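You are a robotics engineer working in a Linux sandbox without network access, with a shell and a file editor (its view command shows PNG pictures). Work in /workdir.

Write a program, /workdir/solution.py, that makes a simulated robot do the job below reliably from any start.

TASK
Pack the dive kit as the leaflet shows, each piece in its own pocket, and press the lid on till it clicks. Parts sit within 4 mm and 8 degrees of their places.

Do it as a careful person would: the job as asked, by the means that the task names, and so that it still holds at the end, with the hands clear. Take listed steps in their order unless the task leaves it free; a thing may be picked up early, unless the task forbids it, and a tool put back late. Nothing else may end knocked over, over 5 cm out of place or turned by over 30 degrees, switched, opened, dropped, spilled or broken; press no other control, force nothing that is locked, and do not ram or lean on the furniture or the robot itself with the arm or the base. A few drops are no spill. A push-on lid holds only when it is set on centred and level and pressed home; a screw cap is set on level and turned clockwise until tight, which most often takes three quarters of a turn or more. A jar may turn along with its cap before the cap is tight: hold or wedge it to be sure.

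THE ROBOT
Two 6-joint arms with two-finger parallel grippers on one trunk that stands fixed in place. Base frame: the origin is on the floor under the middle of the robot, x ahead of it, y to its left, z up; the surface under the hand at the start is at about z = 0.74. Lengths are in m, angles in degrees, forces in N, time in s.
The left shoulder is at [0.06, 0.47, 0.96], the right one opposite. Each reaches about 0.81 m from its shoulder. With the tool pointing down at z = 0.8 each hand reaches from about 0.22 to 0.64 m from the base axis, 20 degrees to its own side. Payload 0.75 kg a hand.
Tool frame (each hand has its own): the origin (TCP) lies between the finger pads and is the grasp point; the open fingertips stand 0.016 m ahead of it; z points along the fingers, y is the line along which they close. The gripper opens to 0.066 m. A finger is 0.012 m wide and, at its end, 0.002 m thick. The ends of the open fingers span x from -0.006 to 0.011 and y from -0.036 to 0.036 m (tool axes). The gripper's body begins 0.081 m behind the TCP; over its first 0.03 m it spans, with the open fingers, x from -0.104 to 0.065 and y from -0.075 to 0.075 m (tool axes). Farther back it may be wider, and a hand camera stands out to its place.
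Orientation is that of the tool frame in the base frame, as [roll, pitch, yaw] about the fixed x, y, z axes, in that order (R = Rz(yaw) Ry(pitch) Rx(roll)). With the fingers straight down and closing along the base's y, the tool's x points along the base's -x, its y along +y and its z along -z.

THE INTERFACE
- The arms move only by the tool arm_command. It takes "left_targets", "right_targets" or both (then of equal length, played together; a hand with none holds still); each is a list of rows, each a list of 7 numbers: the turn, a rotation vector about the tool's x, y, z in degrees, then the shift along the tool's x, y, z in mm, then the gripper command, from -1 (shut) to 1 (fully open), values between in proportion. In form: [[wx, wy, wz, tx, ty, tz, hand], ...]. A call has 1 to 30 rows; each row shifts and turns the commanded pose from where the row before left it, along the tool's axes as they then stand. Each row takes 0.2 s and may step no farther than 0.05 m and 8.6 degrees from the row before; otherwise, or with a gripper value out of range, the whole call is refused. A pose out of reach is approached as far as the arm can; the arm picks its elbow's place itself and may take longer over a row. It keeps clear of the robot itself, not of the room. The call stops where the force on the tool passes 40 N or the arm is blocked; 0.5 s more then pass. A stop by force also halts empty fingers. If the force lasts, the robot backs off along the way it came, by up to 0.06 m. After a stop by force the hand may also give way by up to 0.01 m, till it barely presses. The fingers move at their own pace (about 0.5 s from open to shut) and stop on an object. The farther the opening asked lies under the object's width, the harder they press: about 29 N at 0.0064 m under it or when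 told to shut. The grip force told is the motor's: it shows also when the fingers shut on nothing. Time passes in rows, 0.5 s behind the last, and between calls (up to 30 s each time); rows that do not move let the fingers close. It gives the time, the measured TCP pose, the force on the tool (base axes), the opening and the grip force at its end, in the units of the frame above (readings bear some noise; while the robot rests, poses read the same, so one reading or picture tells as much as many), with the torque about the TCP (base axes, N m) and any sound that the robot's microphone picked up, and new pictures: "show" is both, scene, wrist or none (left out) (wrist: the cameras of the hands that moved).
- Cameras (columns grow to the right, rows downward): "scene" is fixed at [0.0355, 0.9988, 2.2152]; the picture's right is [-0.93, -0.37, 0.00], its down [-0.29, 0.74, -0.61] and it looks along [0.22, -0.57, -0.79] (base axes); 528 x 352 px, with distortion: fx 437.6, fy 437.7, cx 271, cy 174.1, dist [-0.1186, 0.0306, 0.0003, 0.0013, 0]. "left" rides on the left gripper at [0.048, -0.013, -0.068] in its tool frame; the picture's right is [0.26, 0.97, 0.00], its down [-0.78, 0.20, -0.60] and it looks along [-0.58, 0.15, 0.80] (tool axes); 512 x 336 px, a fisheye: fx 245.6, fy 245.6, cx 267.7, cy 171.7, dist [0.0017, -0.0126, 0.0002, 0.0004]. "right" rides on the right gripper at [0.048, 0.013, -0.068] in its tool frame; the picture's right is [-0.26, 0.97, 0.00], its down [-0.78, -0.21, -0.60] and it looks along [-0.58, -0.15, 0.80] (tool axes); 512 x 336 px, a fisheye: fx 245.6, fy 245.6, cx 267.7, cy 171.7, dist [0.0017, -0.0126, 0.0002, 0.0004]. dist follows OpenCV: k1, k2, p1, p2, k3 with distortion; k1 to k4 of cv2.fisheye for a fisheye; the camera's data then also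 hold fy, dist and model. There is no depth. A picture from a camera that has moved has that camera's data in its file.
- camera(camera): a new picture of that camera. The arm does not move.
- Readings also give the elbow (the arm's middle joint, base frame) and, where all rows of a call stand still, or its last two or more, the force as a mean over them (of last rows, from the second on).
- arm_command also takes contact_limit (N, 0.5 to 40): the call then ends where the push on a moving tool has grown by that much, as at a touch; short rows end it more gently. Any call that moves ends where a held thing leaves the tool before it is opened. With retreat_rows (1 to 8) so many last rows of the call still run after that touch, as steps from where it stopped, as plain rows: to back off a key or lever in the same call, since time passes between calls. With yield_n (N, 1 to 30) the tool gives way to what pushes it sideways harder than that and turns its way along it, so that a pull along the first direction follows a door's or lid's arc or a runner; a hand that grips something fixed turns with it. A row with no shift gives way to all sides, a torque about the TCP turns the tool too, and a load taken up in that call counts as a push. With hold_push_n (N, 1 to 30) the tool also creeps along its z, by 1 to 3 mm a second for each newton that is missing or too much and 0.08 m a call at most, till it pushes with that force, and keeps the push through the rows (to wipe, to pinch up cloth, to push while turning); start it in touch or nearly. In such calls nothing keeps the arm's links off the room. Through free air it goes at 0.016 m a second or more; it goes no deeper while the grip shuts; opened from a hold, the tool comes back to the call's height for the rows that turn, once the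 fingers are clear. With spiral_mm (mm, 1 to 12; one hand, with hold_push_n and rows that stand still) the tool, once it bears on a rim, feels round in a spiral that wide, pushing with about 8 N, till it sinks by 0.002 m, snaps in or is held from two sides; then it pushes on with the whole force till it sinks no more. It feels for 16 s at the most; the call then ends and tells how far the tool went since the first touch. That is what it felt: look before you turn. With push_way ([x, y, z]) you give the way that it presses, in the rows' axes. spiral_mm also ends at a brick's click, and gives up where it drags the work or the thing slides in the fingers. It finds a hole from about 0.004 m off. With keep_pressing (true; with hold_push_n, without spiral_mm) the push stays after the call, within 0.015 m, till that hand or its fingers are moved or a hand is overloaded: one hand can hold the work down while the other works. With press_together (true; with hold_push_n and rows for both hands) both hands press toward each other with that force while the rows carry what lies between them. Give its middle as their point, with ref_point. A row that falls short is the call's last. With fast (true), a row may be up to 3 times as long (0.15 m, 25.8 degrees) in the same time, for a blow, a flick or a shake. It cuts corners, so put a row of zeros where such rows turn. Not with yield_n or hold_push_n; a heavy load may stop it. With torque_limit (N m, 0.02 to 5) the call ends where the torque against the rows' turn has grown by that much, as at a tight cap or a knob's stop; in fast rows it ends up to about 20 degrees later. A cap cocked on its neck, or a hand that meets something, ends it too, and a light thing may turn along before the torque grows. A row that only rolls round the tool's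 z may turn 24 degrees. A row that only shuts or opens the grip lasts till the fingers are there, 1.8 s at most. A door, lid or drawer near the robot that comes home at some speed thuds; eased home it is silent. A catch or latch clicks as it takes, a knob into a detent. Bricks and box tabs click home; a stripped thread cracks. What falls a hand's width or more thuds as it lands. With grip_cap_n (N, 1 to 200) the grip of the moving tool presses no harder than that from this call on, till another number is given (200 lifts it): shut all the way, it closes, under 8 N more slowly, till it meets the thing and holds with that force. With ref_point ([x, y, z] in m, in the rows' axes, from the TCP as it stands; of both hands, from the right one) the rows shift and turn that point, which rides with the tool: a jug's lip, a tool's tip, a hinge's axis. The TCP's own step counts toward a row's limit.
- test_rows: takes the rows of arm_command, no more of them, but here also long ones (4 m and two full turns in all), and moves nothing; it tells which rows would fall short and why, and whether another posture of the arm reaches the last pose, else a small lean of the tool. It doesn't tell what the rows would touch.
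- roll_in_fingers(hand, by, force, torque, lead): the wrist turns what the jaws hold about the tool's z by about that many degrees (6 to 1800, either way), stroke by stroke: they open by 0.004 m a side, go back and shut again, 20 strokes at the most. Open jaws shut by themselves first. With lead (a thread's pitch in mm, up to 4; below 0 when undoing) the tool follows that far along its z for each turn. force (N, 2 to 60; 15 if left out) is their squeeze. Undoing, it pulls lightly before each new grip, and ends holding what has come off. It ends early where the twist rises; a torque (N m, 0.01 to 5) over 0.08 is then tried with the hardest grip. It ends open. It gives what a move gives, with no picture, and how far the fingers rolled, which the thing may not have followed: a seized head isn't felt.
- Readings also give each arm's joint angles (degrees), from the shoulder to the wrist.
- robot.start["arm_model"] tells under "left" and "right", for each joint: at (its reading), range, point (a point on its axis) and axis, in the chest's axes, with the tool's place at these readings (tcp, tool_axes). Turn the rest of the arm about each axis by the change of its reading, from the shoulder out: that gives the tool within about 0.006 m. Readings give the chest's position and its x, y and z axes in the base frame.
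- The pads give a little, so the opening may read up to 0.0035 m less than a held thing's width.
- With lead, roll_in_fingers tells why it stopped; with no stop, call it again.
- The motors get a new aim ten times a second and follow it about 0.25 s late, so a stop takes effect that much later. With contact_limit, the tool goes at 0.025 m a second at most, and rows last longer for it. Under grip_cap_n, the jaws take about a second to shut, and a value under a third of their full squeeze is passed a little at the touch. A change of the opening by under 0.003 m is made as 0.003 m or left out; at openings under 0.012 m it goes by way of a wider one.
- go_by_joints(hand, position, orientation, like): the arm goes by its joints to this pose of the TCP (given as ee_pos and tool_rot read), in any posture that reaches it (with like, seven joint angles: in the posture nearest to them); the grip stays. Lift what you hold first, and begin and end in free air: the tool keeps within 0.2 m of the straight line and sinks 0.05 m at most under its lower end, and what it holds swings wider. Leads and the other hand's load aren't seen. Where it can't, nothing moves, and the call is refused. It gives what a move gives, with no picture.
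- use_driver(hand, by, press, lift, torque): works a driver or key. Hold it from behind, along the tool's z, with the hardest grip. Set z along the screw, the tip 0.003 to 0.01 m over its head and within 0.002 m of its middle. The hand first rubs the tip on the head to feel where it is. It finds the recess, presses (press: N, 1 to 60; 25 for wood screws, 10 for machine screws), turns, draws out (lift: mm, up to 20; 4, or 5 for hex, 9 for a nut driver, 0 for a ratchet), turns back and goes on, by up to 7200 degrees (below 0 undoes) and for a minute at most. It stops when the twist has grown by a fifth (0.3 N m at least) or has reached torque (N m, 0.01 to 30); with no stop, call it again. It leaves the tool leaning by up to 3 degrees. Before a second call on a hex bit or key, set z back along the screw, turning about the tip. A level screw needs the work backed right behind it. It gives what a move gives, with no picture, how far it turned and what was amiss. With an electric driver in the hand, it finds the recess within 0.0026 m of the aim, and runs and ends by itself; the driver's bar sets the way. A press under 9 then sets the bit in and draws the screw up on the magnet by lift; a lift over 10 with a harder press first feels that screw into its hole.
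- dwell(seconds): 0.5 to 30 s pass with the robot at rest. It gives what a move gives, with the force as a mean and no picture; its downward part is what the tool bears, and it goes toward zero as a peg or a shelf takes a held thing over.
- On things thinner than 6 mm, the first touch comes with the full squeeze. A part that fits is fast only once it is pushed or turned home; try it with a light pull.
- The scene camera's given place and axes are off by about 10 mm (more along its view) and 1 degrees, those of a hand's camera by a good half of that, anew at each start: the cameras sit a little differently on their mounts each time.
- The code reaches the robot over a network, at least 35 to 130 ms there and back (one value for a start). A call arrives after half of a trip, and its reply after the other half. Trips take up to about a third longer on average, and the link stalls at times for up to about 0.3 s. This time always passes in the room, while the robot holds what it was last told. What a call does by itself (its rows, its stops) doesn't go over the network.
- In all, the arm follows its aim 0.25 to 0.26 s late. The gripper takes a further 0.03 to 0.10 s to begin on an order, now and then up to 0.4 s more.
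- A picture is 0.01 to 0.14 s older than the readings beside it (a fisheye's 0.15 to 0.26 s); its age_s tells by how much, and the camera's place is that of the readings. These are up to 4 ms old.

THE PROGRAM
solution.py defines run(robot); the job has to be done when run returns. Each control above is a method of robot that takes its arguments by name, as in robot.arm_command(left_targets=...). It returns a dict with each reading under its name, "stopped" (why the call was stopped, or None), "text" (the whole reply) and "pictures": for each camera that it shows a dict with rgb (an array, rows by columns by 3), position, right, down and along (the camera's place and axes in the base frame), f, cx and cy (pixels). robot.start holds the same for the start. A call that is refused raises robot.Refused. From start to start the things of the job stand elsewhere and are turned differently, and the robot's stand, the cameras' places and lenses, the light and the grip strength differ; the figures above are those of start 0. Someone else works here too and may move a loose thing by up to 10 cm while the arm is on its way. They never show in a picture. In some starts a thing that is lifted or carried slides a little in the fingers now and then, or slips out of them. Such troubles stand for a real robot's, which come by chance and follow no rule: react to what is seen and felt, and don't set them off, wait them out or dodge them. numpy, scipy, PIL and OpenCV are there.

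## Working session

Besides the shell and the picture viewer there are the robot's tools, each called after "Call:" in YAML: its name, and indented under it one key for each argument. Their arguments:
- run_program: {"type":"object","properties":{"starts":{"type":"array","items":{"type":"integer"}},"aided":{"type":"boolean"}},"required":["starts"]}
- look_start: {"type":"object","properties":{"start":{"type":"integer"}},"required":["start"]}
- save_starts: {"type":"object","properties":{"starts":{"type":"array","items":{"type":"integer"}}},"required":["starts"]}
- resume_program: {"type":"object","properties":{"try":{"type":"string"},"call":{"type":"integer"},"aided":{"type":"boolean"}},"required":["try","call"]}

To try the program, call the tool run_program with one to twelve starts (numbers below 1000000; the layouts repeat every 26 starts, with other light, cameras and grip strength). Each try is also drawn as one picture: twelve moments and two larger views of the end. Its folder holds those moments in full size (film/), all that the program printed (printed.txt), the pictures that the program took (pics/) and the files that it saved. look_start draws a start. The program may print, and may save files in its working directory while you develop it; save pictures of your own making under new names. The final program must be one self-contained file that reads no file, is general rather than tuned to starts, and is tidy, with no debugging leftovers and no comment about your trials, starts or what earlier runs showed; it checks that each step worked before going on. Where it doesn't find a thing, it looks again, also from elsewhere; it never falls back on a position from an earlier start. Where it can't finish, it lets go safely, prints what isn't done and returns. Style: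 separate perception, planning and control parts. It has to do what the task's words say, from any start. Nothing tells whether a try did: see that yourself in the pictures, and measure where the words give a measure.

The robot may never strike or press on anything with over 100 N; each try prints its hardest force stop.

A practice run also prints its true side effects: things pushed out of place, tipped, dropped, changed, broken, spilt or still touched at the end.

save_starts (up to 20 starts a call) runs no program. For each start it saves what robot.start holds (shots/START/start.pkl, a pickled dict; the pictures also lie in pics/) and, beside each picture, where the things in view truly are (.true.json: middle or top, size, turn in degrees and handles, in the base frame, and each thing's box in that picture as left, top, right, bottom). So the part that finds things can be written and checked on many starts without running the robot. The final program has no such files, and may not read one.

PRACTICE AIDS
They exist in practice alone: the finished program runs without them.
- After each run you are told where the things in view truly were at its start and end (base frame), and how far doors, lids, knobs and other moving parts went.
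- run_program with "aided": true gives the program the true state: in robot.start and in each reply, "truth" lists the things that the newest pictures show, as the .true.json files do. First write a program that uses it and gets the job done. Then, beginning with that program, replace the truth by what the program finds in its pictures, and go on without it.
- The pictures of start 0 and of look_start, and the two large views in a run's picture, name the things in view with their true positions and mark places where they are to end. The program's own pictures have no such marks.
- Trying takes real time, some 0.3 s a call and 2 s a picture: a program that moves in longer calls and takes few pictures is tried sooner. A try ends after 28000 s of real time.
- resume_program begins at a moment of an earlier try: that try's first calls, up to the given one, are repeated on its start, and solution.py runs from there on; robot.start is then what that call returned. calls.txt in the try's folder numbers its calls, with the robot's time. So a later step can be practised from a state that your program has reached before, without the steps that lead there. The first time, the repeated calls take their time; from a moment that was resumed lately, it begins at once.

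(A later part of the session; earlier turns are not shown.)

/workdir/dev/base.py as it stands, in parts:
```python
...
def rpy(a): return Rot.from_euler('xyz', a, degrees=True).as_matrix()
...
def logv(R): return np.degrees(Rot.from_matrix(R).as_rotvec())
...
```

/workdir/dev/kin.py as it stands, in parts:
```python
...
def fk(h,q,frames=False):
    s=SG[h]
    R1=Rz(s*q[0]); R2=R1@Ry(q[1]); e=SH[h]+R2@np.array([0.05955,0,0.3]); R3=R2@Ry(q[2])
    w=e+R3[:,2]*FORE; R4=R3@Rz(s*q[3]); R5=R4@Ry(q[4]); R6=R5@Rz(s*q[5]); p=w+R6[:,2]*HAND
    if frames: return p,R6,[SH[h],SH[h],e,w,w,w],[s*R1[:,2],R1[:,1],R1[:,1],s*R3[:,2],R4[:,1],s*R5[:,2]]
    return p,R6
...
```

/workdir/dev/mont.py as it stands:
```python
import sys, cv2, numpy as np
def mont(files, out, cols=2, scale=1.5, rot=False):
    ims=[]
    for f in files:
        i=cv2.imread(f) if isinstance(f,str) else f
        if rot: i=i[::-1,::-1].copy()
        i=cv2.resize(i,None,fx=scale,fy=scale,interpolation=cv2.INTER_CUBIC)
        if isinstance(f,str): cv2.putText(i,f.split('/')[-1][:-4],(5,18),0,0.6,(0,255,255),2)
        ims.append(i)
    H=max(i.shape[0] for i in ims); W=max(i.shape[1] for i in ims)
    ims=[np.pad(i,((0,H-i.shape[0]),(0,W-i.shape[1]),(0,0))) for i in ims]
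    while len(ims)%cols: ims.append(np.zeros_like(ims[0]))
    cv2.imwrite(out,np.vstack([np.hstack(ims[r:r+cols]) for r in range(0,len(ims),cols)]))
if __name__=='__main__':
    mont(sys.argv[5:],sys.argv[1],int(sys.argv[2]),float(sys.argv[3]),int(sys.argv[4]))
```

View /workdir/view/a.png

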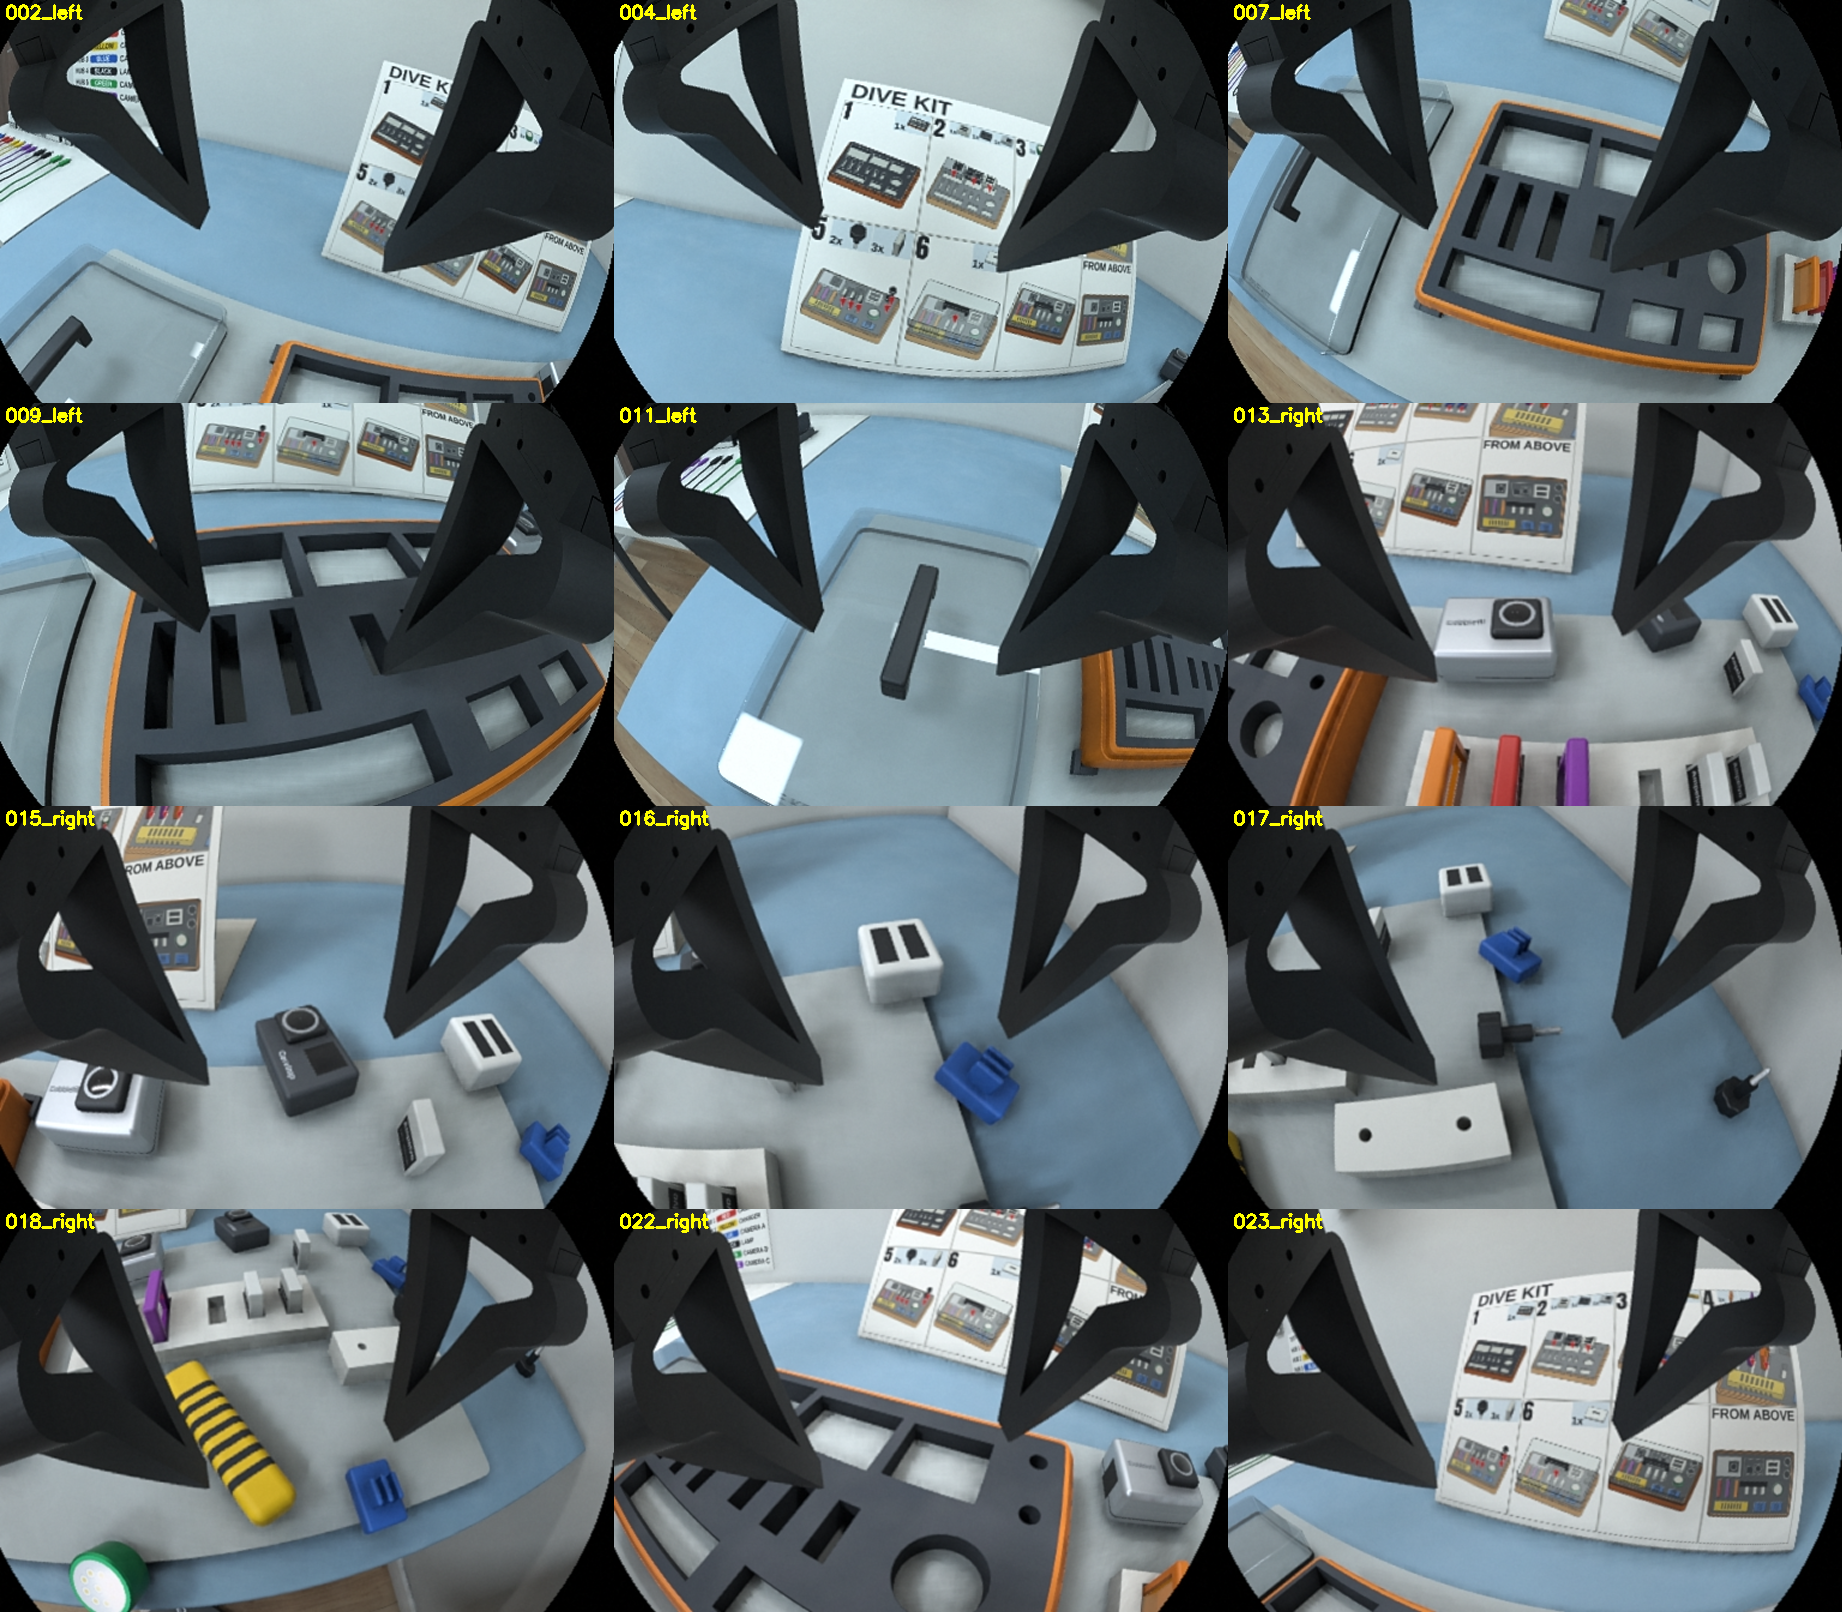

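View /workdir/view/b.png

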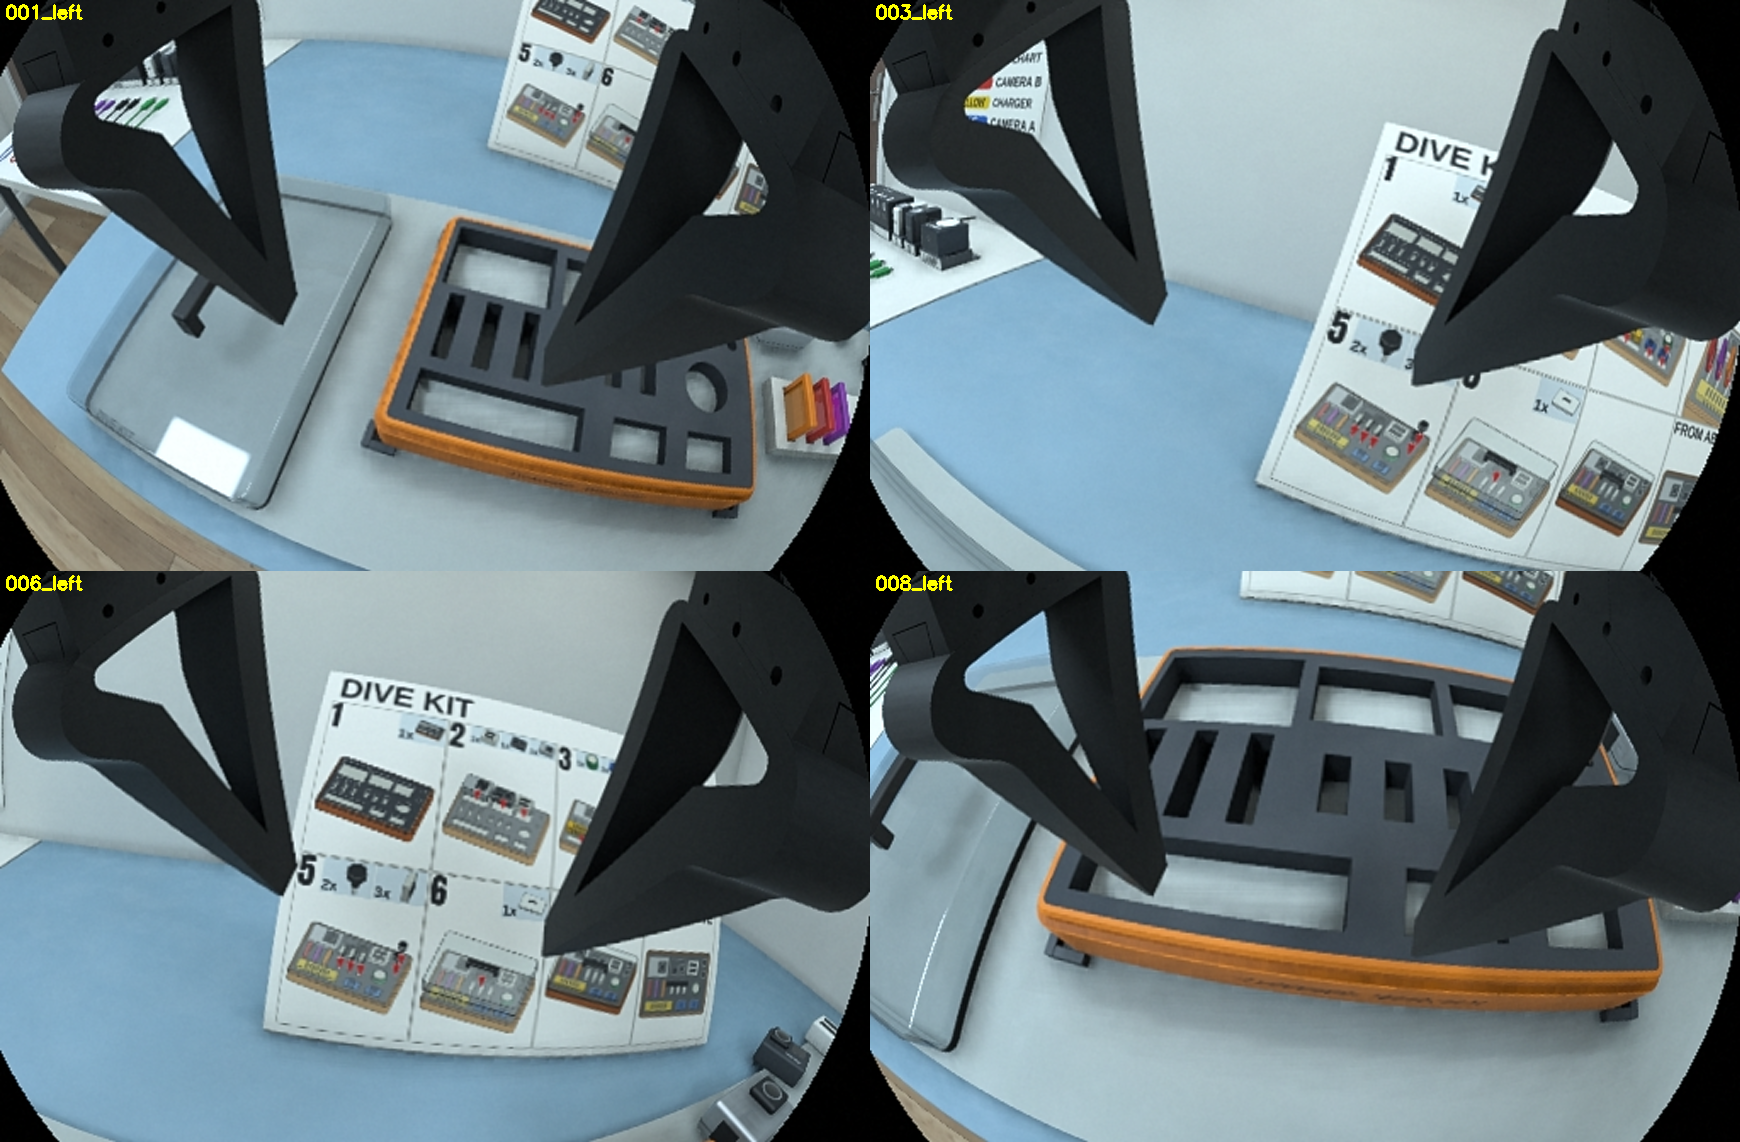

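```bash
cd /workdir && python - <<'E'
import sys; sys.path.insert(0,'dev')
from kin import *
np.set_printoptions(suppress=True,precision=4,linewidth=170)
for s in (0,5,8,12,20):
    st=pickle.load(open(f'shots/{s}/start.pkl','rb'))
    print(s,st['chest position'],st['left_ee_pos'],st['right_ee_pos'],[ (j['point']) for j in st['arm_model']['right']['joints'][:2]] if 'joints' in st['arm_model']['right'] else st['arm_model']['right'].keys())
print({k:v for k,v in st['pictures']['right'].items() if k!='rgb'})
print({k:v for k,v in st['pictures']['scene'].items() if k!='rgb'})
# exact link lengths from logs
from scipy.optimize import least_squares
D=[]
for s in (0,4,9):
    log=pickle.load(open(f'runs/005_start{s}/log.pkl','rb'))
    for h in ('left','right'):
        E=[]
        for l in log[1:]:
            r=l[2]; q=np.delete(r[h+'_joint angles'],2); p,R=fk(h,q)
            E.append(np.r_[(p-r[h+'_ee_pos'])*1000,logv(R.T@rpy(r[h+'_tool_rot'])), (R.T@(p-r[h+'_ee_pos'])*1000)])
        E=np.unique(np.array(E).round(3),axis=0); print(s,h,np.median(E,0).round(2),(np.median(np.abs(E-np.median(E,0)),0)*1.48).round(2))
E
cat dev/carve.py | head -40
```

```text
0 [-0.0002, 0.0, 0.9601] [0.3485, 0.0595, 0.9724] [0.4371, -0.3309, 1.0304] dict_keys(['at', 'range', 'point', 'axis', 'slides', 'tcp', 'tool_axes'])
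5 [0.0001, 0.0, 0.9602] [0.3516, 0.0392, 1.0069] [0.3594, -0.262, 1.0955] dict_keys(['at', 'range', 'point', 'axis', 'slides', 'tcp', 'tool_axes'])
8 [-0.0001, -0.0001, 0.96] [0.289, -0.0142, 0.9709] [0.3814, -0.3675, 0.9971] dict_keys(['at', 'range', 'point', 'axis', 'slides', 'tcp', 'tool_axes'])
12 [-0.0001, 0.0001, 0.9598] [0.3494, 0.0554, 0.9724] [0.3674, -0.3268, 1.0288] dict_keys(['at', 'range', 'point', 'axis', 'slides', 'tcp', 'tool_axes'])
20 [-0.0001, -0.0001, 0.96] [0.3524, 0.0325, 0.9723] [0.328, -0.3235, 1.0429] dict_keys(['at', 'range', 'point', 'axis', 'slides', 'tcp', 'tool_axes'])
{'position': array([ 0.2796, -0.3103,  1.1112]), 'right': array([ 0.2555,  0.9668, -0.0071]), 'down': array([ 0.78  , -0.2018,  0.5924]), 'along': array([ 0.5713, -0.1569, -0.8056]), 'f': 245.6, 'cx': 267.7, 'cy': 171.7, 'fy': 245.6, 'dist': array([ 0.0017, -0.0126,  0.0002,  0.0004]), 'model': 'fisheye', 'age_s': 0.194}
{'position': array([-0.4142,  0.9312,  2.1318]), 'right': array([-0.7536, -0.6573,  0.    ]), 'down': array([-0.4724,  0.5416, -0.6953]), 'along': array([ 0.457 , -0.524 , -0.7187]), 'f': 437.6, 'cx': 271.0, 'cy': 174.1, 'fy': 437.7, 'dist': array([-0.1186,  0.0306,  0.0003,  0.0013,  0.    ]), 'model': 'radial', 'age_s': 0.02}
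0 left [ 0.01 -0.06 -0.27  0.01 -0.05 -0.06  0.12 -0.04  0.28] [0.29 0.22 0.33 0.05 0.04 0.04 0.28 0.27 0.28]
0 right [ 0.   -0.03 -0.21  0.   -0.04  0.05  0.01 -0.05  0.21] [0.26 0.24 0.37 0.04 0.06 0.06 0.31 0.27 0.33]
4 left [ 0.03 -0.06 -0.16  0.   -0.03 -0.07  0.01 -0.06  0.17] [0.28 0.26 0.34 0.05 0.05 0.05 0.32 0.22 0.29]
4 right [ 0.02  0.03 -0.21  0.   -0.04  0.05  0.07  0.    0.21] [0.27 0.27 0.33 0.05 0.05 0.04 0.32 0.27 0.31]
9 left [-0.02  0.07 -0.3  -0.   -0.05 -0.04  0.07  0.06  0.28] [0.26 0.23 0.3  0.05 0.04 0.04 0.28 0.23 0.29]
9 right [ 0.07 -0.04 -0.21 -0.01 -0.03  0.05  0.05 -0.05  0.22] [0.26 0.23 0.38 0.05 0.05 0.05 0.29 0.26 0.34]
import sys; sys.path.insert(0,'dev')
from errm import *
X={}
for h in ('left','right'):
    L=G[0,h]; pri=np.r_[[3]*6,[4]*3,[.5]*3,1e-3,[1e-3]*6,[1]*3,[5]*3]; x0=np.zeros(25); x0[12]=8
    r=least_squares(lambda x:np.r_[resid(L,mk(x,2)).ravel(),(x-x0)/pri*0.3],x0); X[h]=r.x; print(r.x)
def tool(h,l):
    x=X[h]; q=ik(h,l[h+'_ee_pos'],rpy(l[h+'_tool_rot']))+x[:6]; p,R=fk(h,q); B=rotv(x[19:22]); return SH[h]+B@(p-SH[h])+x[22:25]/1000,B@R
log=pickle.load(open('runs/007_start0/log.pkl','rb')); c0=G[0,'left'][0]
k=0.0015
gx,gy,gz=np.arange(-0.13,0.09,k),np.arange(-0.09,0.09,k),np.arange(-0.23,0.03,k)
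V=np.stack(np.meshgrid(gx,gy,gz,indexing='ij'),-1).astype(np.float32); keep=np.zeros(V.shape[:3]); ims=[]
for i,l in enumerate(log):
    if l[0]!='camera': continue
    st=log[i-1][2]; c=Cam(l[2]['pictures']['left']); p,R=tool('left',st); x=X['left']
    c.p=p+R@(c0.mp0+x[6:9]/1000); c.R=R@c0.mR0@rotv(x[9:12]); p,R=tool('right',st)
    if st['right_gripper_width']<0.01: continue
    uv=c.proj(V.reshape(-1,3)@R.T+p).reshape(V.shape[0],-1,2).astype(np.float32)
    g=cv2.remap(c.rgb.max(2),uv[...,0],uv[...,1],cv2.INTER_LINEAR).reshape(keep.shape); keep+=g>112
for ax,(a,b) in ((1,(gx,gz)),(0,(gy,gz)),(2,(gx,gy))):
    m=(keep<1).sum(ax).T; im=cv2.cvtColor(np.where(m>0,np.clip(170-m*3,0,255),255).astype(np.uint8),cv2.COLOR_GRAY2BGR); im=cv2.resize(im,None,fx=4,fy=4,interpolation=0)
    for v in np.arange(-0.24,0.1,0.02):
        u=int((v-a[0])/k*4+2); cv2.line(im,(u,0),(u,2000),(255,150,150)); cv2.putText(im,'%d'%round(v*1000),(u+1,10),0,0.35,(0,0,255))
        u=int((v-b[0])/k*4+2); cv2.line(im,(0,u),(2000,u),(255,150,150)); cv2.putText(im,'%d'%round(v*1000),(0,u-1),0,0.35,(0,0,255))
    ims.append(im)
mont(ims,'view/a.png',3,1)
```

```bash
mkdir -p /workdir/src && cd /workdir && cat > src/00_head.py <<'E'
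"""Pack the dive kit as the leaflet shows and press the lid on.

Lengths are in mm and angles in degrees; a pose is a 4 x 4 matrix. The file has
five parts: geometry, models of the things, perception, planning and control,
followed by the job itself.
"""
import itertools
from dataclasses import dataclass, field

import cv2
import numpy as np
from scipy.optimize import least_squares
from scipy.spatial import ConvexHull
from scipy.spatial.transform import Rotation
E
cat > src/10_geometry.py <<'E'


# ======================================================================
# Geometry
# ======================================================================

X_AXIS, Y_AXIS, Z_AXIS = np.eye(3)


def norm(v):
    return np.linalg.norm(v, axis=-1)


def unit(v):
    return v / (norm(v)[..., None] + 1e-12)


def dot(a, b):
    return (a * b).sum(-1)


def ramp(x, low, high):
    """0 at low, 1 at high and constant beyond."""
    return np.clip((x - low) / (high - low), 0.0, 1.0)


def wrap(angle):
    return (angle + 180.0) % 360.0 - 180.0


def pose(position=(0, 0, 0), turn=(0, 0, 0)):
    """Poses from positions and rotation vectors; both may be stacked."""
    position, turn = np.asarray(position, float), np.asarray(turn, float)
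    stack = np.broadcast_shapes(position.shape, turn.shape)[:-1]
    rotation = Rotation.from_rotvec(turn.reshape(-1, 3), degrees=True).as_matrix()
    result = np.zeros(stack + (4, 4))
    result[..., :3, :3] = rotation.reshape(turn.shape[:-1] + (3, 3))
    result[..., :3, 3] = position
    result[..., 3, 3] = 1.0
    return result


def about(axis, angle):
    return pose(turn=np.multiply.outer(np.asarray(angle, float), axis))


def frame(x_axis, y_axis, position=(0, 0, 0)):
    result = pose(position)
    result[:3, :3] = np.column_stack([x_axis, y_axis, np.cross(x_axis, y_axis)])
    return result


def inverse(T):
    result = np.array(T)
    result[..., :3, :3] = np.swapaxes(T[..., :3, :3], -1, -2)
    result[..., :3, 3] = -np.einsum('...ji,...j->...i', T[..., :3, :3], T[..., :3, 3])
    return result


def carry(T, points):
    """Points given in the frame T (or in each of a stack of frames), seen from outside."""
    moved = np.asarray(points, float) @ np.swapaxes(T[..., :3, :3], -1, -2)
    return moved + (T[:3, 3] if T.ndim == 2 else T[..., None, :3, 3])


def nudge(T, twist):
    """Shift by twist[:3] and turn about the pose's own origin by twist[3:], in outer axes."""
    twist = np.asarray(twist, float)
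    result = pose(turn=twist[..., 3:]) @ T
    result[..., :3, 3] = T[..., :3, 3] + twist[..., :3]
    return result


def raised(T, height):
    return pose((0, 0, height)) @ T


def twist_between(start, end):
    """The twist that nudges start to end."""
    turn = end[..., :3, :3] @ np.swapaxes(start[..., :3, :3], -1, -2)
    vector = Rotation.from_matrix(turn.reshape(-1, 3, 3)).as_rotvec(degrees=True)
    return np.concatenate([end[..., :3, 3] - start[..., :3, 3],
                           vector.reshape(turn.shape[:-2] + (3,))], -1)


def gap(a, b):
    """Distance and angle between two poses."""
    twist = twist_between(a, b)
    return norm(twist[..., :3]), norm(twist[..., 3:])


def angle_between(a, b):
    return np.degrees(np.arccos(np.clip(dot(unit(a), unit(b)), -1.0, 1.0)))


def heading(v):
    return np.degrees(np.arctan2(v[..., 1], v[..., 0]))


def spread(*sigmas):
    """Information matrix of independent errors."""
    return np.diag(1.0 / np.square(np.array(sigmas, float)))


class Kinematics:
    """One arm: the ideal chain that the readings follow, and its calibrated true counterpart."""

    ELBOW = np.array([59.55, 0.0, 300.0])
    FOREARM, HAND = 300.0, 200.0
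    LOWEST = np.array([-170.0, -60.0, 17.0, -125.0, 12.0, -170.0])
    HIGHEST = np.array([170.0, 68.5, 165.0, 125.0, 122.0, 170.0])

    def __init__(self, side):
        self.sign = 1.0 if side == 'right' else -1.0
        self.shoulder = np.array([60.0, -470.0 * self.sign, 960.0])
        self.axes = np.array([self.sign * Z_AXIS, Y_AXIS, Y_AXIS,
                              self.sign * Z_AXIS, Y_AXIS, self.sign * Z_AXIS])
        self.links = pose([self.shoulder, (0, 0, 0), self.ELBOW,
                           (0, 0, self.FOREARM), (0, 0, 0), (0, 0, 0)])
        self.offsets = np.zeros(6)
        self.stand = np.eye(4)

    def chain(self, joints):
        """Ideal frames of the six joints and of the tool."""
        frames, current = [], np.eye(4)
        for index, (link, axis) in enumerate(zip(self.links, self.axes)):
            current = current @ link @ about(axis, joints[..., index])
            frames.append(current)
        return frames + [current @ pose((0, 0, self.HAND))]

    def ideal_tool(self, joints):
        return self.chain(joints)[-1]

    def ideal_joints(self, tool):
        """Elbow-up, wrist-down solution; NaN where the wrist is out of reach."""
        wrist = tool[..., :3, 3] - self.HAND * tool[..., :3, 2] - self.shoulder
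        upper, crook = norm(self.ELBOW), np.arctan2(self.ELBOW[0], self.ELBOW[2])
        cosine = (dot(wrist, wrist) - upper ** 2 - self.FOREARM ** 2) / (2 * upper * self.FOREARM)
        bend = np.arccos(np.where(np.abs(cosine) <= 1.0, cosine, np.nan))
        waist = np.arctan2(wrist[..., 1], wrist[..., 0])
        lift = (np.arctan2(norm(wrist[..., :2]), wrist[..., 2])
                - np.arctan2(self.FOREARM * np.sin(bend), upper + self.FOREARM * np.cos(bend)))
        pitch = lift + bend
        out = np.stack([np.cos(waist), np.sin(waist), 0 * waist], -1)
        cos, sin = np.cos(pitch)[..., None], np.sin(pitch)[..., None]
        forearm = np.stack([cos * out - sin * Z_AXIS, np.cross(Z_AXIS, out),
                            sin * out + cos * Z_AXIS], -2)
        hand = forearm @ tool[..., :3, :3]
        return np.degrees(np.stack([
            self.sign * waist, lift - crook, bend + crook,
            self.sign * np.arctan2(hand[..., 1, 2], hand[..., 0, 2]),
            np.arccos(np.clip(hand[..., 2, 2], -1.0, 1.0)),
            self.sign * np.arctan2(hand[..., 2, 1], -hand[..., 2, 0])], -1))

    def tool(self, joints):
        return self.stand @ self.ideal_tool(joints + self.offsets)

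    def joints(self, tool):
        return self.ideal_joints(inverse(self.stand) @ tool) - self.offsets

    def jacobian(self, joints):
        """Twist of the tool for one degree of each joint."""
        frames = self.chain(joints + self.offsets)
        axes = np.array([T[:3, :3] @ axis for T, axis in zip(frames, self.axes)])
        levers = frames[-1][:3, 3] - np.array([T[:3, 3] for T in frames[:-1]])
        return np.vstack([np.radians(np.cross(axes, levers)).T, axes.T])

    def margin(self, joints):
        """Degrees left to the nearest joint limit; negative where out of reach."""
        room = np.minimum(joints - self.LOWEST, self.HIGHEST - joints).min(-1)
        return np.nan_to_num(room, nan=-99.0)
E
cat > src/20_shapes.py <<'E'


# ======================================================================
# Models: shapes
# ======================================================================

ANY, DARK, WHITE, SILVER, YELLOW, GREEN, BLUE, RED, PURPLE, ORANGE = range(10)
SAMPLE_STEP = 2.5


@dataclass
class Edges:
    """Points along a shape's edges, with the normals of the two faces that meet there."""
    point: np.ndarray
    tangent: np.ndarray
    left: np.ndarray
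    right: np.ndarray
    inward: np.ndarray      # towards the tone of a painted edge; zero for the edge of a solid
    radius: np.ndarray
    tone: np.ndarray
    crisp: np.ndarray       # whether the edge also shows between two visible faces
    floor: np.ndarray       # a pocket's floor edge: its mouth as x, y, half sizes and height

    @staticmethod
    def along(start, end, left, right, tone, radius=0.0, inward=(0, 0, 0), crisp=False,
              floor=(0, 0, 0, 0, 0), step=SAMPLE_STEP):
        length = norm(end - start)
        count = int(length / step + 0.5) or int(length > 0.3 * step)
        share = (np.arange(count) + 0.5) / max(count, 1)
        shared = (unit(end - start), left, right, inward, radius, tone, crisp, floor)
        return Edges(start + share[:, None] * (end - start),
                     *(np.repeat(np.array([value]), count, 0) for value in shared))

    @staticmethod
    def join(pieces):
        return Edges(*map(np.concatenate, zip(*(vars(piece).values() for piece in pieces))))

    def __getitem__(self, chosen):
        return Edges(*(values[chosen] for values in vars(self).values()))


class Solid:
    """A convex body: the hull of some corners, grown all round by a radius."""

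    def __init__(self, corners, tone=ANY, radius=0.0):
        self.corners, self.tone, self.radius = np.array(corners, float), tone, radius
        self.hull = ConvexHull(self.corners)
        planes = self.hull.equations
        planes = planes[np.unique(planes.round(5) + 0.0, axis=0, return_index=True)[1]]
        self.normals, self.offsets = planes[:, :3], radius - planes[:, 3]

    def edges(self, step=SAMPLE_STEP):
        normals, pieces = self.hull.equations[:, :3], []
        for face, neighbours in enumerate(self.hull.neighbors):
            for opposite, other in enumerate(neighbours):
                fold = angle_between(normals[face], normals[other])
                if other > face and fold > 1.0:
                    start, end = self.corners[np.delete(self.hull.simplices[face], opposite)]
                    pieces.append(Edges.along(
                        start, end, normals[face], normals[other], self.tone, self.radius,
                        crisp=fold > 50 and self.radius < 1.3, step=step))
        return Edges.join(pieces)

    def blocks(self, eye, points, margin):
        """Whether the sight lines from eye to the points pass through the body grown by margin."""
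        room = self.offsets + margin - self.normals @ eye
        rate = (points - eye) @ self.normals.T
        crossing = room / np.where(np.abs(rate) < 1e-9, 1e-9, rate)
        enter = np.where(rate < 0, crossing, 0.0).max(-1)
        leave = np.where(rate >= 0, crossing, 1.0).min(-1)
        return np.maximum(enter, 0.0) < np.minimum(leave, 1.0)

    def distance(self, points):
        """A lower bound of the distance from the body, negative inside."""
        return (points @ self.normals.T - self.offsets).max(-1)


def rectangle(width, depth, x=0.0, y=0.0, corner=0.0):
    """Outline, anticlockwise, optionally with round corners."""
    arc = np.radians(np.linspace(0, 90, 5) if corner else [45.0])
    outline = []
    for quarter, (sx, sy) in enumerate([(1, 1), (-1, 1), (-1, -1), (1, -1)]):
        turn = arc + quarter * np.pi / 2
        centre = (x + sx * (width / 2 - corner), y + sy * (depth / 2 - corner))
        outline.append(centre + corner * np.column_stack([np.cos(turn), np.sin(turn)]))
    return np.vstack(outline)


def circle(diameter, x=0.0, y=0.0, sides=24):
    turn = np.arange(sides) * 2 * np.pi / sides
    return (x, y) + diameter / 2 * np.column_stack([np.cos(turn), np.sin(turn)])


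def at_height(outline, z):
    return np.column_stack([outline, np.full(len(outline), float(z))])


def prism(outline, bottom, top, tone=ANY, radius=0.0):
    return Solid(np.vstack([at_height(outline, bottom + radius),
                            at_height(outline, top - radius)]), tone, radius)


def box(width, depth, bottom, top, tone=ANY, radius=0.0, x=0.0, y=0.0):
    return prism(rectangle(width - 2 * radius, depth - 2 * radius, x, y),
                 bottom, top, tone, radius)


def cylinder(diameter, bottom, top, tone=ANY, radius=0.0, x=0.0, y=0.0, sides=24):
    return prism(circle(diameter - 2 * radius, x, y, sides), bottom, top, tone, radius)


def painted(outline, z, tone, face=np.eye(4), outside=False, floor=(0, 0, 0, 0, 0),
            step=SAMPLE_STEP):
    """Border of a patch at height z of the frame face; the tone lies inside or outside it."""
    corners, normal = carry(face, at_height(outline, z)), face[:3, 2]
    side = -1.0 if outside else 1.0
    return Edges.join([
        Edges.along(start, end, normal, normal, tone, floor=floor, step=step,
                    inward=side * unit(np.cross(normal, end - start)))
        for start, end in zip(corners, np.roll(corners, -1, 0))])


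@dataclass
class Contour:
    """The edges of a shape that show from one side, in the shape's frame."""
    point: np.ndarray
    tangent: np.ndarray
    outward: np.ndarray     # across the edge and the sight line, away from the tone
    tone: np.ndarray
    certain: np.ndarray     # outlines and painted edges, as opposed to mere creases

    def __getitem__(self, chosen):
        return Contour(*(values[chosen] for values in vars(self).values()))


class Shape:
    """Convex solids with painted patches."""

    def __init__(self, solids, patches=(), step=SAMPLE_STEP):
        self.solids = solids
        self.edges = Edges.join([solid.edges(step) for solid in solids] + list(patches))
        self.low = np.min([solid.corners.min(0) - solid.radius for solid in solids], 0)
        self.high = np.max([solid.corners.max(0) + solid.radius for solid in solids], 0)
        self.size = self.high - self.low
        self.extent = norm(np.maximum(-self.low, self.high))

    def blocks(self, eye, points, margin):
        return np.any([solid.blocks(eye, points, margin) for solid in self.solids], 0)

    def distance(self, points):
        return np.min([solid.distance(points) for solid in self.solids], 0)

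    def bottom(self, placed):
        """Height of the lowest point at a pose or a stack of poses."""
        return np.min([carry(placed, solid.corners)[..., 2].min(-1) - solid.radius
                       for solid in self.solids], 0)

    def contour(self, eye):
        edges = self.edges
        sight = unit(eye - edges.point)
        facing = np.stack([dot(edges.left, sight), dot(edges.right, sight)])
        paint = edges.inward.any(1)
        outline = ~paint & (facing[0] * facing[1] <= 0)
        front = (facing.min(0) > 0.15) & (paint | edges.crisp)
        edges, sight, outline, paint = (values[outline | front]
                                        for values in (edges, sight, outline, paint))
        across = unit(np.cross(edges.tangent, sight))
        middle = unit(edges.left + edges.right)
        outward = across * np.sign(dot(across, np.where(paint[:, None], -edges.inward, middle)))[:, None]
        point = edges.point + edges.radius[:, None] * np.where(outline[:, None], outward, middle)
        hidden = self.blocks(eye, point + outline[:, None] * 0.5 * outward, -0.15)
        sunk = edges.floor[:, 2] > 0
        if sunk.any():
            mouth, start = edges.floor[sunk], point[sunk]
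            top = start + sight[sunk] * ((mouth[:, 4] - start[:, 2]) / sight[sunk, 2])[:, None]
            hidden[sunk] = (np.abs(top[:, :2] - mouth[:, :2]) > mouth[:, 2:4] - 1.5).any(1)
        return Contour(point, edges.tangent, outward, edges.tone, outline | paint)[~hidden]
E
python dev/mont.py view/a.png 2 1.8 0 $(ls runs/005_start0/pics/*_right.png | sed -n '2,5p')
```

```text
(no output)
```

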